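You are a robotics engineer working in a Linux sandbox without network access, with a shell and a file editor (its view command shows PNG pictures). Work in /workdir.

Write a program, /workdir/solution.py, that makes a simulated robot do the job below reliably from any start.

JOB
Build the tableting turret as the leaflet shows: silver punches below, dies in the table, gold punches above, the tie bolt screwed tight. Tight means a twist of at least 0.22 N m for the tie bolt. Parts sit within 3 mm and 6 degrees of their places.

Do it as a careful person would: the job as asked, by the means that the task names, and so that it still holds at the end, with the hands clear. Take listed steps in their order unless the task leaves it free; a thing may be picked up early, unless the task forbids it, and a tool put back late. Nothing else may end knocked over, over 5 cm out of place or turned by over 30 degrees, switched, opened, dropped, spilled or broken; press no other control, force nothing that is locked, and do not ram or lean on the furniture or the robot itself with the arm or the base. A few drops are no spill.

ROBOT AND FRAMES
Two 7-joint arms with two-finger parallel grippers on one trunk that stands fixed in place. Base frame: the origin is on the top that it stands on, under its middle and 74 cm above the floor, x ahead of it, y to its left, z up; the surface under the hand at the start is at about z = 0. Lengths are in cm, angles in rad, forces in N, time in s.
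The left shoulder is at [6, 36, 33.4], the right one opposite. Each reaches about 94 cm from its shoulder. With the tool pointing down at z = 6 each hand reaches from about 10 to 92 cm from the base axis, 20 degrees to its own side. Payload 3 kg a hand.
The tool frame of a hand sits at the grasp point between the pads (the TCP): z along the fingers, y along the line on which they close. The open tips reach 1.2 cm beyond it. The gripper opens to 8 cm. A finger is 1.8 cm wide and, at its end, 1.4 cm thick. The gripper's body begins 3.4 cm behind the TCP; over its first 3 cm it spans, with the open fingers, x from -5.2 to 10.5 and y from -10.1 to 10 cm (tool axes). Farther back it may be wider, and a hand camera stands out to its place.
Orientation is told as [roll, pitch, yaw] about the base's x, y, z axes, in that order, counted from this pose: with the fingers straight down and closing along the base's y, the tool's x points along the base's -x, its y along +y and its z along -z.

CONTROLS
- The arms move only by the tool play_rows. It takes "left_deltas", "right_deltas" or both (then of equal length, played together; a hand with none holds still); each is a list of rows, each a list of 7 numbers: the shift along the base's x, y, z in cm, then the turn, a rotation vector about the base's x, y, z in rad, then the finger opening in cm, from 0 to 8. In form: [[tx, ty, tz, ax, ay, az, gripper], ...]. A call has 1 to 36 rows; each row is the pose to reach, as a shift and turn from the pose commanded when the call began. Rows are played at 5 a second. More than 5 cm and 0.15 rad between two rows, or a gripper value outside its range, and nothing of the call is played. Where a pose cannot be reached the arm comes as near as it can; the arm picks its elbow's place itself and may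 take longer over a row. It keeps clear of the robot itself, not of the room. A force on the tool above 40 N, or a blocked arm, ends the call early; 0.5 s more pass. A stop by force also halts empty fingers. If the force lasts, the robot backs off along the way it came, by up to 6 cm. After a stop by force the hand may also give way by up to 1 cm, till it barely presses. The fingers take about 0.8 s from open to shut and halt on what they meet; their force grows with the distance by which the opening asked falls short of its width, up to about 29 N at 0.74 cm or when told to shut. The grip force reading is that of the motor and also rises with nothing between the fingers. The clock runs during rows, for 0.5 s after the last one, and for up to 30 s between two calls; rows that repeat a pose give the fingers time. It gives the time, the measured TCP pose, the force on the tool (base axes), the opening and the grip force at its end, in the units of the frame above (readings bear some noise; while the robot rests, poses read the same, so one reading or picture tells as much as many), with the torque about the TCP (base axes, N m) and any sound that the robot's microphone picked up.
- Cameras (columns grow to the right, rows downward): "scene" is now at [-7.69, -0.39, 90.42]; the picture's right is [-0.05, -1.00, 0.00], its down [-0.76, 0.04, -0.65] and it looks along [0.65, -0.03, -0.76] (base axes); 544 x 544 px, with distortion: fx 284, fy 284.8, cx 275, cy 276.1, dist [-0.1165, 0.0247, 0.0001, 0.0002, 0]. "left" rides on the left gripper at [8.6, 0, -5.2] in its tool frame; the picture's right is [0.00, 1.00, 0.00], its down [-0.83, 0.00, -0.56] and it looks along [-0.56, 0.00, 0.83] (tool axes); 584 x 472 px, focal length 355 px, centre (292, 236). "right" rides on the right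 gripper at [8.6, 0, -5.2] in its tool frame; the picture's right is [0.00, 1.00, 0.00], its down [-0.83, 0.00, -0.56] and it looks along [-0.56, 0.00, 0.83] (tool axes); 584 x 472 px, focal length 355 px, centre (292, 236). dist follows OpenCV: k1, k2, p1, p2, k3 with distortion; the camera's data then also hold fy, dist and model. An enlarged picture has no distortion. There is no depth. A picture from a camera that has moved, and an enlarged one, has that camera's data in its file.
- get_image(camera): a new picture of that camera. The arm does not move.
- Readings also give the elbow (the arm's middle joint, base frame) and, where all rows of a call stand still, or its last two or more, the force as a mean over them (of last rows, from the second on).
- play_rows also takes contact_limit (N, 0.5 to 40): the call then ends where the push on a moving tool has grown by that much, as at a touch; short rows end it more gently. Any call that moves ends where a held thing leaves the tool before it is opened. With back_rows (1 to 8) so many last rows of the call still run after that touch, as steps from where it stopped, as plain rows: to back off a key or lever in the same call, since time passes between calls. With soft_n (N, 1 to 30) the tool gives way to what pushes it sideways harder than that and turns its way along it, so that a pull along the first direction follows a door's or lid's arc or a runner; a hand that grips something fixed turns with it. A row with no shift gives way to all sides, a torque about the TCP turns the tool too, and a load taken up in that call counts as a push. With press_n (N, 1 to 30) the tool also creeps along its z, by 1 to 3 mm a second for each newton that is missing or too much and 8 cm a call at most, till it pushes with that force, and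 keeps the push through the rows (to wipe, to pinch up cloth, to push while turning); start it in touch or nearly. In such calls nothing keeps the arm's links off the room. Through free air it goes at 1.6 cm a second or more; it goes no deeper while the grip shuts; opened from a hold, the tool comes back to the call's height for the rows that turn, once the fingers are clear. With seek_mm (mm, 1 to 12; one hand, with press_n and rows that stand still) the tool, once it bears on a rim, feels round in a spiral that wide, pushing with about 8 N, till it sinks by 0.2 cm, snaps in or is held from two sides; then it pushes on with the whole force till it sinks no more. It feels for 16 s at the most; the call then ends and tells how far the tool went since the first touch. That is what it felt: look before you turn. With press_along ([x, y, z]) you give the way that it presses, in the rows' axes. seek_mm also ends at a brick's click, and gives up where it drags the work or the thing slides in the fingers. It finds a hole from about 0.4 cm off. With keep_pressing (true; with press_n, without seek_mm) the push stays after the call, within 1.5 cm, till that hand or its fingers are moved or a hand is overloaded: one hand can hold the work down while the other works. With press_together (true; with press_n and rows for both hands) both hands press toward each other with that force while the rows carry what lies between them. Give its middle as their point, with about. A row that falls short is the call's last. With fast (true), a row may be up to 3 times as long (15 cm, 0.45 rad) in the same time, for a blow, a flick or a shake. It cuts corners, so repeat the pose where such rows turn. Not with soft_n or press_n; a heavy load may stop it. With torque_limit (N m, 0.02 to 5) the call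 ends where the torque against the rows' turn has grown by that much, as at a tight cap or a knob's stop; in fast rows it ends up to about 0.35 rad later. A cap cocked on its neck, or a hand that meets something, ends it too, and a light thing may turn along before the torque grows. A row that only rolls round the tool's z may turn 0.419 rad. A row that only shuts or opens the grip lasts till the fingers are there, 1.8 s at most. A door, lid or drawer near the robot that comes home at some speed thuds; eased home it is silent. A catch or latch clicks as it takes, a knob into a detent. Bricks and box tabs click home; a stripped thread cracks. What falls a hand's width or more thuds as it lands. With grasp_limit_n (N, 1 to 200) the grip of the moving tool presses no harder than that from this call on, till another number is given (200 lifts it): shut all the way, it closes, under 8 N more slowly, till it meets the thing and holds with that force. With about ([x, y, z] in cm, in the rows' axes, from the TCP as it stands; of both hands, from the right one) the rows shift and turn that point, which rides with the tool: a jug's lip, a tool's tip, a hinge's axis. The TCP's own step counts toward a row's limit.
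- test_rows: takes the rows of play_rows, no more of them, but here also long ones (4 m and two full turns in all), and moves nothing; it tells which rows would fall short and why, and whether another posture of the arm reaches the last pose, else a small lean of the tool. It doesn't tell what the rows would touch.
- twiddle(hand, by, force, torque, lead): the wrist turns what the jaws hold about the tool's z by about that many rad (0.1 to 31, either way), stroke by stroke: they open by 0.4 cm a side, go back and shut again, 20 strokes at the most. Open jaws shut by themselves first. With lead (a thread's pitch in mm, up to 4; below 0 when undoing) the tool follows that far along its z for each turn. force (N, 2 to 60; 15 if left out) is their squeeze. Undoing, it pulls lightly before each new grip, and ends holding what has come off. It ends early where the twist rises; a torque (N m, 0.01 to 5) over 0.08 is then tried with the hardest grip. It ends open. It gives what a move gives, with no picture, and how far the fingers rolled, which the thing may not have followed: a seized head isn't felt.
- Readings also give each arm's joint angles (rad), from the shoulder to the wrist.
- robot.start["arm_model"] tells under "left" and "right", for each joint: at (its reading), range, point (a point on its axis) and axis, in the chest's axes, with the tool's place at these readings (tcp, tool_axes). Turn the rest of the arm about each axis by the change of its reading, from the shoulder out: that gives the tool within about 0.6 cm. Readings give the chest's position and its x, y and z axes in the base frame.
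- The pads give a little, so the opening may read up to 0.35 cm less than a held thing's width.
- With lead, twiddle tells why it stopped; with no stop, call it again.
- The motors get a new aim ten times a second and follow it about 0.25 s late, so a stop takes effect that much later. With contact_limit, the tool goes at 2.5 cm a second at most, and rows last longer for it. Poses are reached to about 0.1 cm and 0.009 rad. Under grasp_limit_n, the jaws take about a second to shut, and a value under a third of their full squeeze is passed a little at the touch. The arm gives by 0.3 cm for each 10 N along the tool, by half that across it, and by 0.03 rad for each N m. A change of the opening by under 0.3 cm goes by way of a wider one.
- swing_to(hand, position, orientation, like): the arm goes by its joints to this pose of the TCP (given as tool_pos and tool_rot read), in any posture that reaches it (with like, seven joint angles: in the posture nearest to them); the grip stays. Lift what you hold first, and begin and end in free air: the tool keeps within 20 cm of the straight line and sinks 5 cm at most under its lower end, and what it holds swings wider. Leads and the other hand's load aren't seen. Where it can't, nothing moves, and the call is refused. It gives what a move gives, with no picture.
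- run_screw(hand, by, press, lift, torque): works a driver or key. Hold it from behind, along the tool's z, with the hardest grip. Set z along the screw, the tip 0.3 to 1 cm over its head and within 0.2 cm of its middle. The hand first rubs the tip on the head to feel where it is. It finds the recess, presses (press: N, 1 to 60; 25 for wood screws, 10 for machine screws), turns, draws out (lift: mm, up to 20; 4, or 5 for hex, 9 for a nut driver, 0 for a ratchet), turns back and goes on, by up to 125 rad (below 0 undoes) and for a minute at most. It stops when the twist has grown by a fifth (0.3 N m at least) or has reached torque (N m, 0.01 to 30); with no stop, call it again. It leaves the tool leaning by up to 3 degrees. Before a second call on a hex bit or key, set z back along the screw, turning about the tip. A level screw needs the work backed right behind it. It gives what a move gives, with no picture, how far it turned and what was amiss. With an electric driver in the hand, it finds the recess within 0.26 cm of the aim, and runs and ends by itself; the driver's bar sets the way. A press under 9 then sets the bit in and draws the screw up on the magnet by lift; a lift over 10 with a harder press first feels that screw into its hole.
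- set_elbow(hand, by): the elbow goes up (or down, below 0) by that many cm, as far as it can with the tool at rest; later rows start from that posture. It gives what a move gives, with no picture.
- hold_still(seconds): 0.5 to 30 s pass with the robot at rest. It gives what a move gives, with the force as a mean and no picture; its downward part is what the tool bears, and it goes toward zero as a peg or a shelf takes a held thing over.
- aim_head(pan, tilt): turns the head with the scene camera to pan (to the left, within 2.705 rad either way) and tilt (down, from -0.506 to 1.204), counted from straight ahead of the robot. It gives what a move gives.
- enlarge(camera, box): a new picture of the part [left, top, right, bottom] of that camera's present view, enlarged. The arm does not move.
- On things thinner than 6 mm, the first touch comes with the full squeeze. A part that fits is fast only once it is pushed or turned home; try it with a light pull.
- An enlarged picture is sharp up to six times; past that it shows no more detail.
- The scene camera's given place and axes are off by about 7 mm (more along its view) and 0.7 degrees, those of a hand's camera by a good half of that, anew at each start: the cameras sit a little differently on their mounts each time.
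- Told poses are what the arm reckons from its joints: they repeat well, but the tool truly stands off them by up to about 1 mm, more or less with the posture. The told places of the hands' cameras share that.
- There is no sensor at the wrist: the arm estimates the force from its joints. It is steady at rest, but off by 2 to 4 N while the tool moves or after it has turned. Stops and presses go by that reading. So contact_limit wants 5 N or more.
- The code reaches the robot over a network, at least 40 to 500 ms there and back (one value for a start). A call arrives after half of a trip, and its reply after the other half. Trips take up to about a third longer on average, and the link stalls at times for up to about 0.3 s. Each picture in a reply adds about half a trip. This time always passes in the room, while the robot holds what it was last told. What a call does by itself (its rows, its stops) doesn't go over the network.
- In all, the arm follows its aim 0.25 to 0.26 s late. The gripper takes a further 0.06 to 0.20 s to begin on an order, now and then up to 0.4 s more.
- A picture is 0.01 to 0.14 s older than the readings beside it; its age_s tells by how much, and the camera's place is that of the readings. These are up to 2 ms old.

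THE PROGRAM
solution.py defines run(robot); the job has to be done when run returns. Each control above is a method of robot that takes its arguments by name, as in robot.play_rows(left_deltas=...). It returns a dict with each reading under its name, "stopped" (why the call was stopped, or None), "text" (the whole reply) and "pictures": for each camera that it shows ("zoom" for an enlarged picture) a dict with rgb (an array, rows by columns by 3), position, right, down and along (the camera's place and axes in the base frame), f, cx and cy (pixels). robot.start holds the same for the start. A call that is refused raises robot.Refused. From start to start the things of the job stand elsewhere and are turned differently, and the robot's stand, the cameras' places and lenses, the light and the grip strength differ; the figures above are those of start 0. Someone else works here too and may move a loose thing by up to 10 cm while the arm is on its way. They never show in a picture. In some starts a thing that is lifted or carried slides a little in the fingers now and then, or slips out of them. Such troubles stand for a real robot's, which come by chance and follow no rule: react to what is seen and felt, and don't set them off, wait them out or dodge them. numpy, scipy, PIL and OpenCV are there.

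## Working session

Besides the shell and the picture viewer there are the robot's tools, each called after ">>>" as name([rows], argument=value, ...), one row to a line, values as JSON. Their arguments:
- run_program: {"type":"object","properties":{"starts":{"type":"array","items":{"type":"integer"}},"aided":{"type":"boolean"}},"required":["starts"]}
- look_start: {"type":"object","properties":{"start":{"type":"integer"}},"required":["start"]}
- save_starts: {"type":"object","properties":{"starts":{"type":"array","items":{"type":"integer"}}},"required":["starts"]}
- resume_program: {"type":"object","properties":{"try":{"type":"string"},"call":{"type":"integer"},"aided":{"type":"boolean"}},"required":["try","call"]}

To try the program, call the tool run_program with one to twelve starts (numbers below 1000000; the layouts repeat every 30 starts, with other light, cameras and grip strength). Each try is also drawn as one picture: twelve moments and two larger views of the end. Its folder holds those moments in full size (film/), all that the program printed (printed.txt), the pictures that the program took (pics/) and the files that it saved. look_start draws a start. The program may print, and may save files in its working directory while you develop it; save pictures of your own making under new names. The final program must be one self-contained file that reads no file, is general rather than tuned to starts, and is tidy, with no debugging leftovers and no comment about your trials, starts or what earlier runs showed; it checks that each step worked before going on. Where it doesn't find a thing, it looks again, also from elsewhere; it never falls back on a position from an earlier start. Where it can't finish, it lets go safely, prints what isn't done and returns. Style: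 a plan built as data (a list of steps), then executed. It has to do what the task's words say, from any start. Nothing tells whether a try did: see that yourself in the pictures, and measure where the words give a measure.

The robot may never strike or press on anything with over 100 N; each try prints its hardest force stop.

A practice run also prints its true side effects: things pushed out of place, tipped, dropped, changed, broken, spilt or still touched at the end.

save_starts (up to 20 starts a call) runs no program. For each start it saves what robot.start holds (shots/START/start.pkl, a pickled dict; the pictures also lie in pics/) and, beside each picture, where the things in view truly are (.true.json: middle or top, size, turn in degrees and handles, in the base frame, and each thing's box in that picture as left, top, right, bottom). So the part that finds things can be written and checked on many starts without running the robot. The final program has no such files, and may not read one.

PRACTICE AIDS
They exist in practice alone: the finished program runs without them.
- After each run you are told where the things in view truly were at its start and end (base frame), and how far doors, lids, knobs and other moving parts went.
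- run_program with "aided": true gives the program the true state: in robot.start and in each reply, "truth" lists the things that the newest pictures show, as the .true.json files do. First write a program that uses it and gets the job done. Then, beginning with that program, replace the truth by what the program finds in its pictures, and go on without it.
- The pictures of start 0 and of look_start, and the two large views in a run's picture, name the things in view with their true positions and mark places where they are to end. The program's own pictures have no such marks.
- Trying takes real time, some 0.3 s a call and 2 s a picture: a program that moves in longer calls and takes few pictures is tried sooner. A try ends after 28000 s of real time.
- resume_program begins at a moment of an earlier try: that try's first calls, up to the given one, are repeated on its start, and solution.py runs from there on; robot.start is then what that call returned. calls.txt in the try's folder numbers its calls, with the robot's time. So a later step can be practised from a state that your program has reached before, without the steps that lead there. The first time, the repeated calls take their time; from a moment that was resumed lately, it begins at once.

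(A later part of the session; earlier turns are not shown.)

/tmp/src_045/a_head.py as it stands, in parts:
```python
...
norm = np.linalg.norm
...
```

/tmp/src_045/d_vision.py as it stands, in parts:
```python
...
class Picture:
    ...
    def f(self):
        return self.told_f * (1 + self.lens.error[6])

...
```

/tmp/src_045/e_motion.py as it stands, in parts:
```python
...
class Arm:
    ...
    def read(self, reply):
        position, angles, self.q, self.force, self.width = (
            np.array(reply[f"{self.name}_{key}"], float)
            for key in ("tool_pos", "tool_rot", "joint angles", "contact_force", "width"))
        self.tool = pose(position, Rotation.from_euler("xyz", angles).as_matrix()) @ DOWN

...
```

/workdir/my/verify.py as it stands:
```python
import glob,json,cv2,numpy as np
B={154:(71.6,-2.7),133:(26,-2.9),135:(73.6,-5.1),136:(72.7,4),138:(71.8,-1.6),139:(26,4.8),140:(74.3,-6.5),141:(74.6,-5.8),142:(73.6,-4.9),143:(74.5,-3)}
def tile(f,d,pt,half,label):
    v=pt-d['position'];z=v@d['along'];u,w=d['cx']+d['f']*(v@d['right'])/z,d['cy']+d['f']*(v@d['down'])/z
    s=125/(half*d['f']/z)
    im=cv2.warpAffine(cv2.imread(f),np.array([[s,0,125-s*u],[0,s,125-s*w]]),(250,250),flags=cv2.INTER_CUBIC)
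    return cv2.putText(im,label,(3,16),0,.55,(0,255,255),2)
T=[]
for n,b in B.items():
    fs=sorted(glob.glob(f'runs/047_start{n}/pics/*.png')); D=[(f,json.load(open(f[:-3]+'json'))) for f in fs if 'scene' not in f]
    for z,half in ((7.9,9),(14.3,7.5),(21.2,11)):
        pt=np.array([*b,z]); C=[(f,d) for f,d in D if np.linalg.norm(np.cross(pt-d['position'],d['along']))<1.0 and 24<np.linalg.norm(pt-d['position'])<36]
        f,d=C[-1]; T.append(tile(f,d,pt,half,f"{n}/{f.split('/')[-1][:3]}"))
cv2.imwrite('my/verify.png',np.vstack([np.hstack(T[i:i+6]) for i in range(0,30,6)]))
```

View /workdir/my/verify.png

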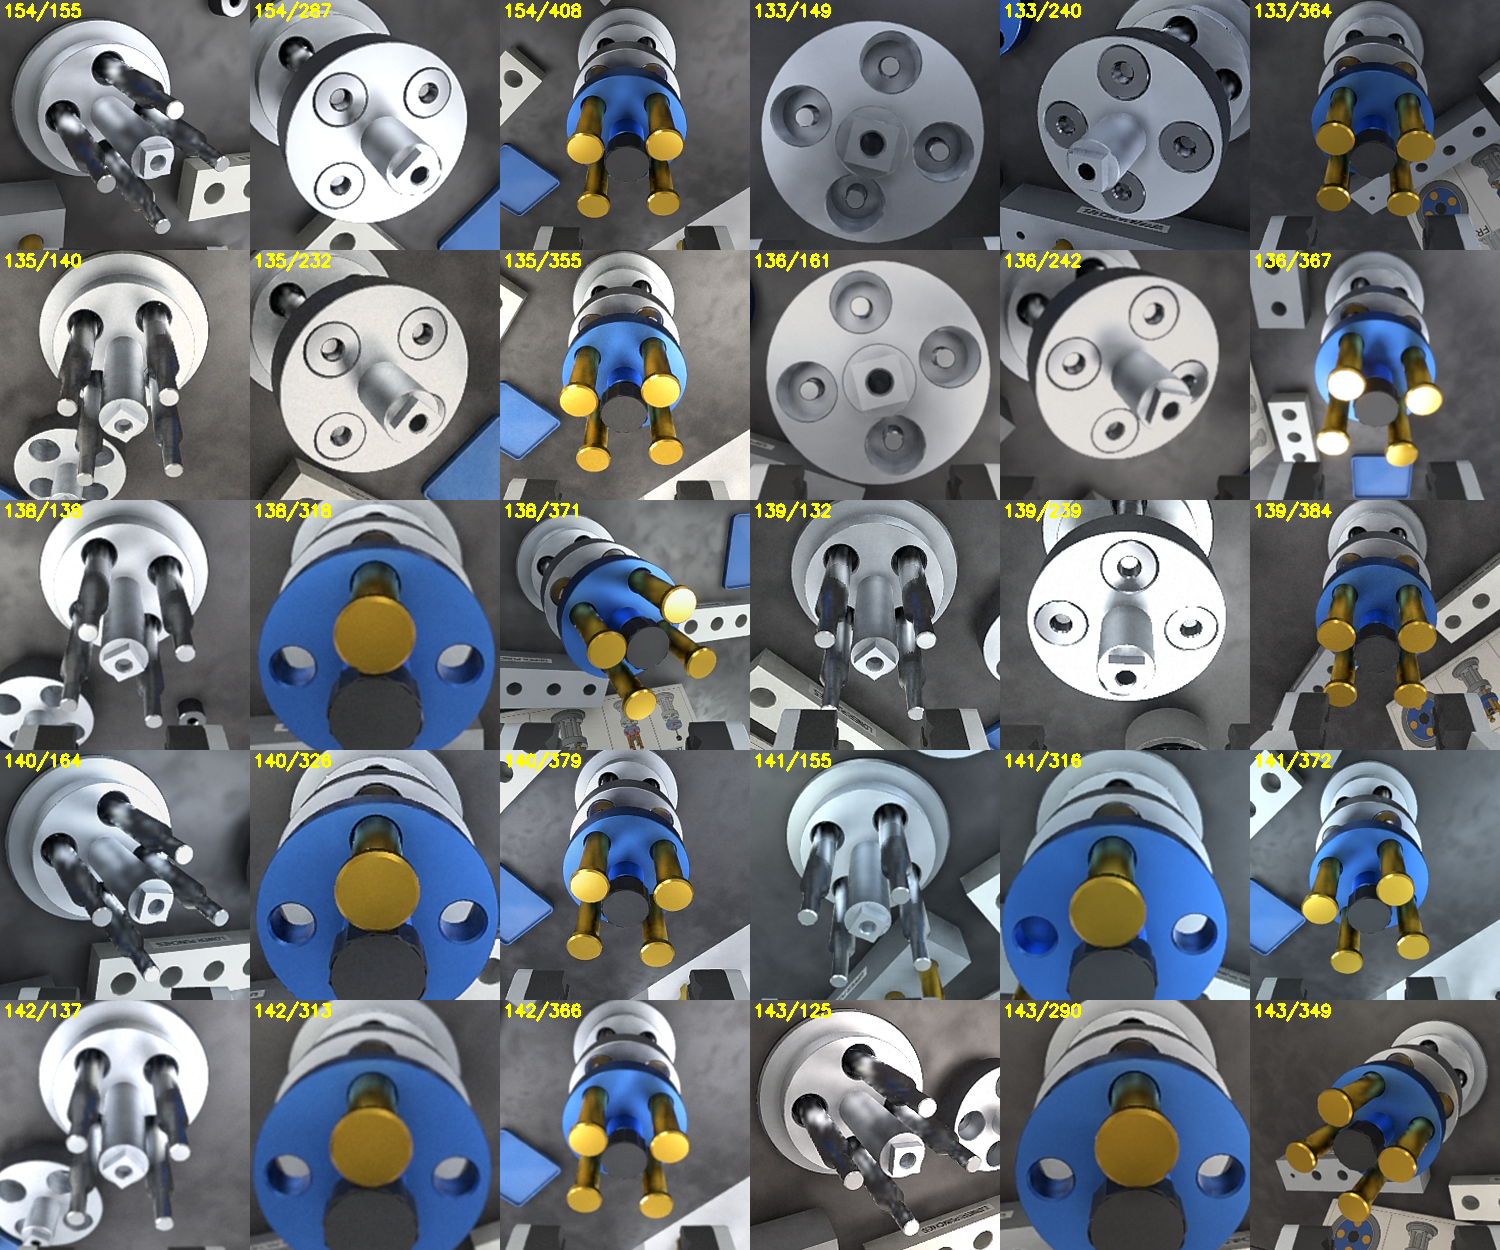

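View /workdir/runs/047_start136/film.png

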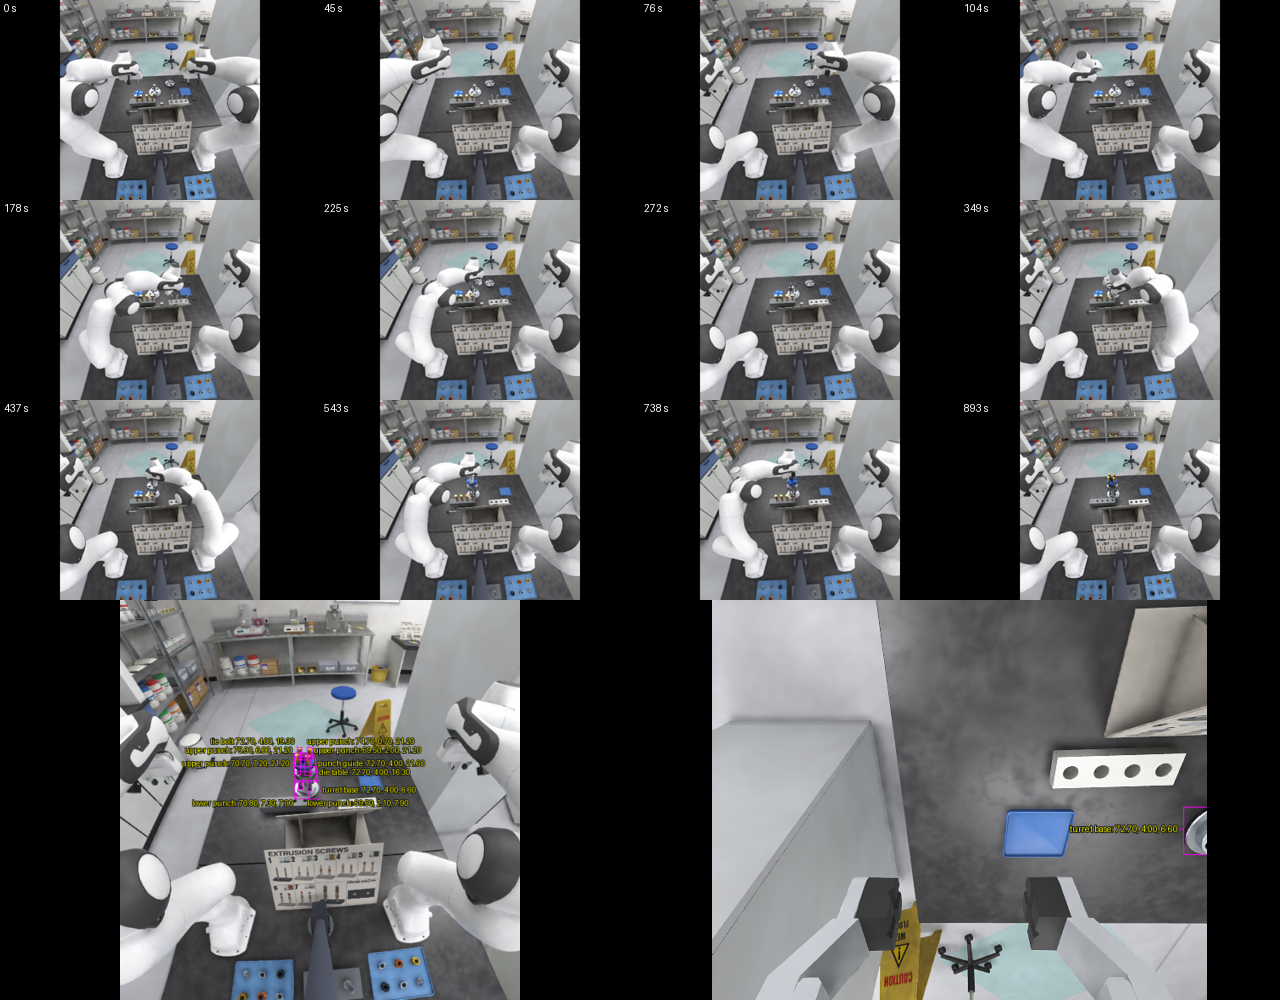

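```bash
cd /workdir && python - <<'E'
s=open('my/verify.py').read()
exec(s[:s.index('T=[]')])
T=[]
for n,b in B.items():
    fs=sorted(glob.glob(f'runs/047_start{n}/pics/*.png')); D=[(f,json.load(open(f[:-3]+'json'))) for f in fs if 'scene' not in f]
    pt=np.array([*b,14.3]); ok=[np.linalg.norm(np.cross(pt-d['position'],d['along']))<1.0 and 24<np.linalg.norm(pt-d['position'])<36 for f,d in D]
    i=[k for k in range(len(D)-1) if ok[k] and ok[k+1]][-1]
    T+=[tile(f,d,pt,7.5,f"{n}/{f.split('/')[-1][:3]}") for f,d in D[i:i+2]]
cv2.imwrite('my/verify_dies.png',np.vstack([np.hstack(T[i:i+4]) for i in range(0,20,4)]))
E
```

```text
(no output)
```

View /workdir/my/verify_dies.png

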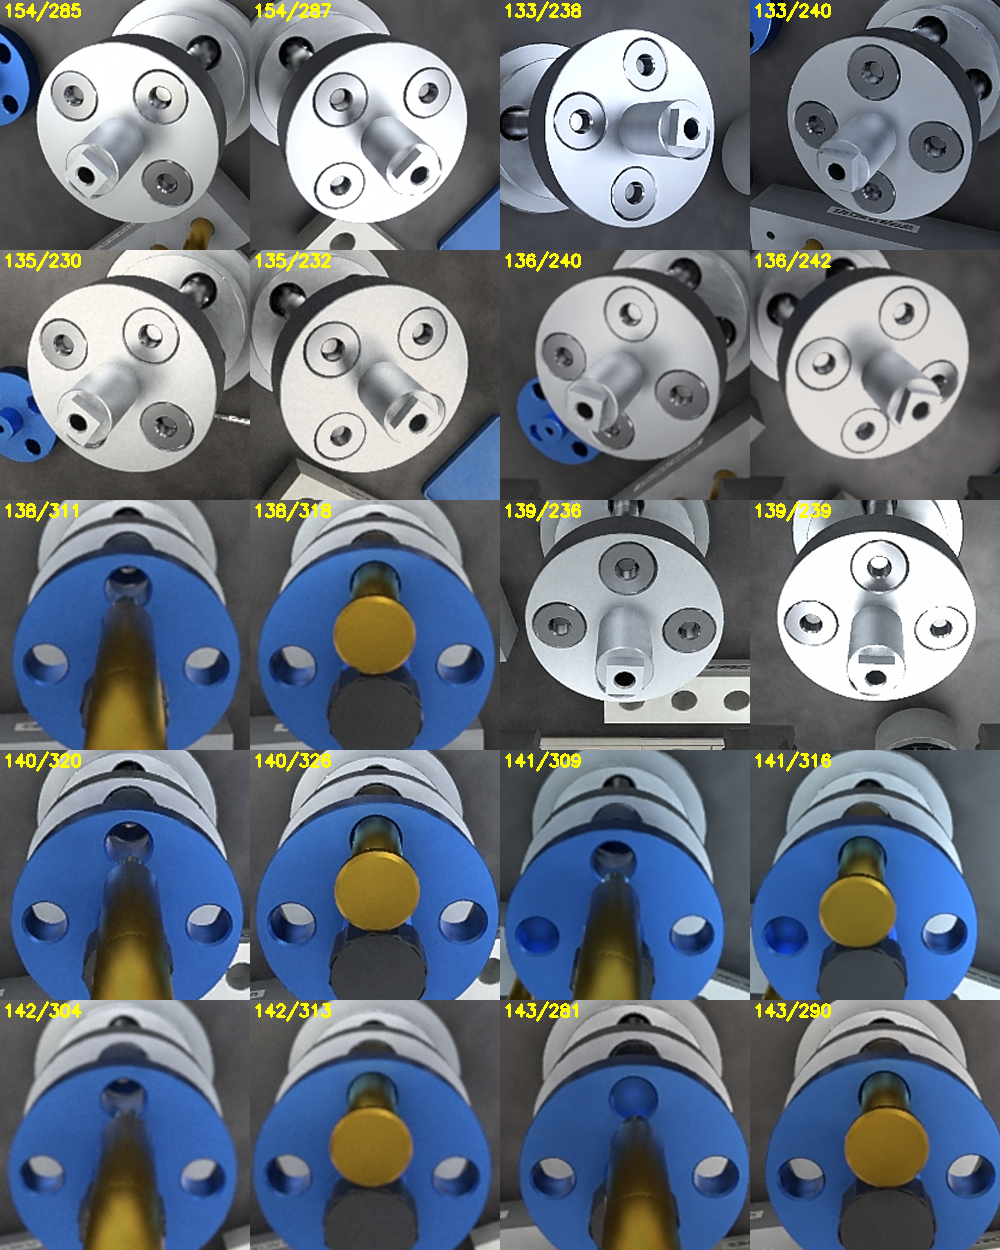

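```bash
cd /workdir && python - <<'E'
s=open('my/verify.py').read()
exec(s[:s.index('T=[]')])
T=[]
for n in (138,140,141,142,143):
    b=B[n]
    fs=sorted(glob.glob(f'runs/047_start{n}/pics/*.png')); D=[(f,json.load(open(f[:-3]+'json'))) for f in fs if 'scene' not in f and 190<int(f.split('/')[-1][:3])<275]
    pt=np.array([*b,14.3]); ok=[np.linalg.norm(np.cross(pt-d['position'],d['along']))<1.0 and 24<np.linalg.norm(pt-d['position'])<36 for f,d in D]
    i=[k for k in range(len(D)-1) if ok[k] and ok[k+1]][-1]
    T.append(np.vstack([tile(f,d,pt,7.5,f"{n}/{f.split('/')[-1][:3]}") for f,d in D[i:i+2]]))
cv2.imwrite('my/verify_dies2.png',np.hstack(T))
E
cmp solution.py /tmp/solution_047.py && echo unchanged
```

```text
unchanged
```

View /workdir/my/verify_dies2.png

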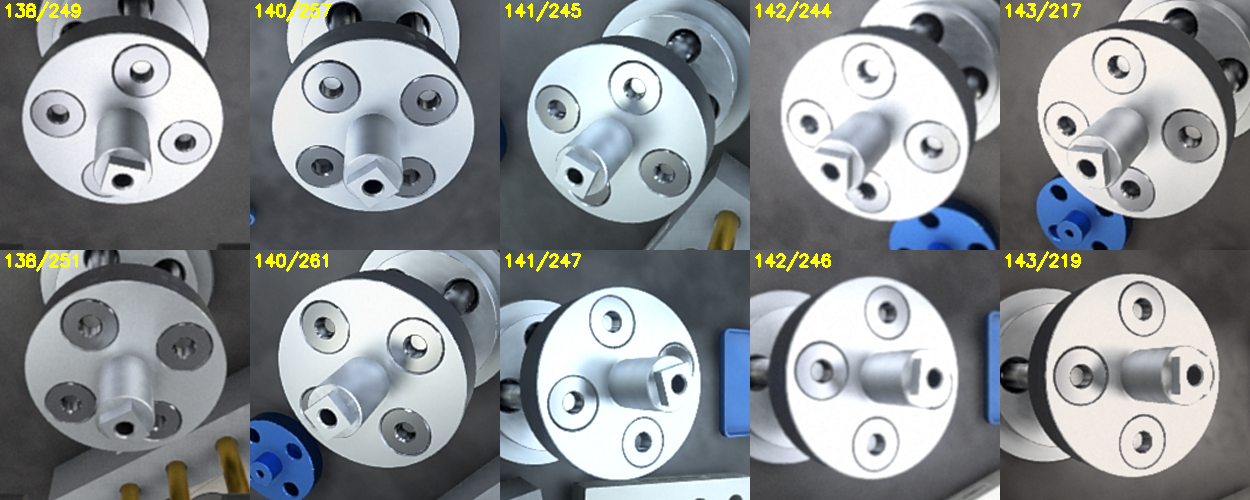

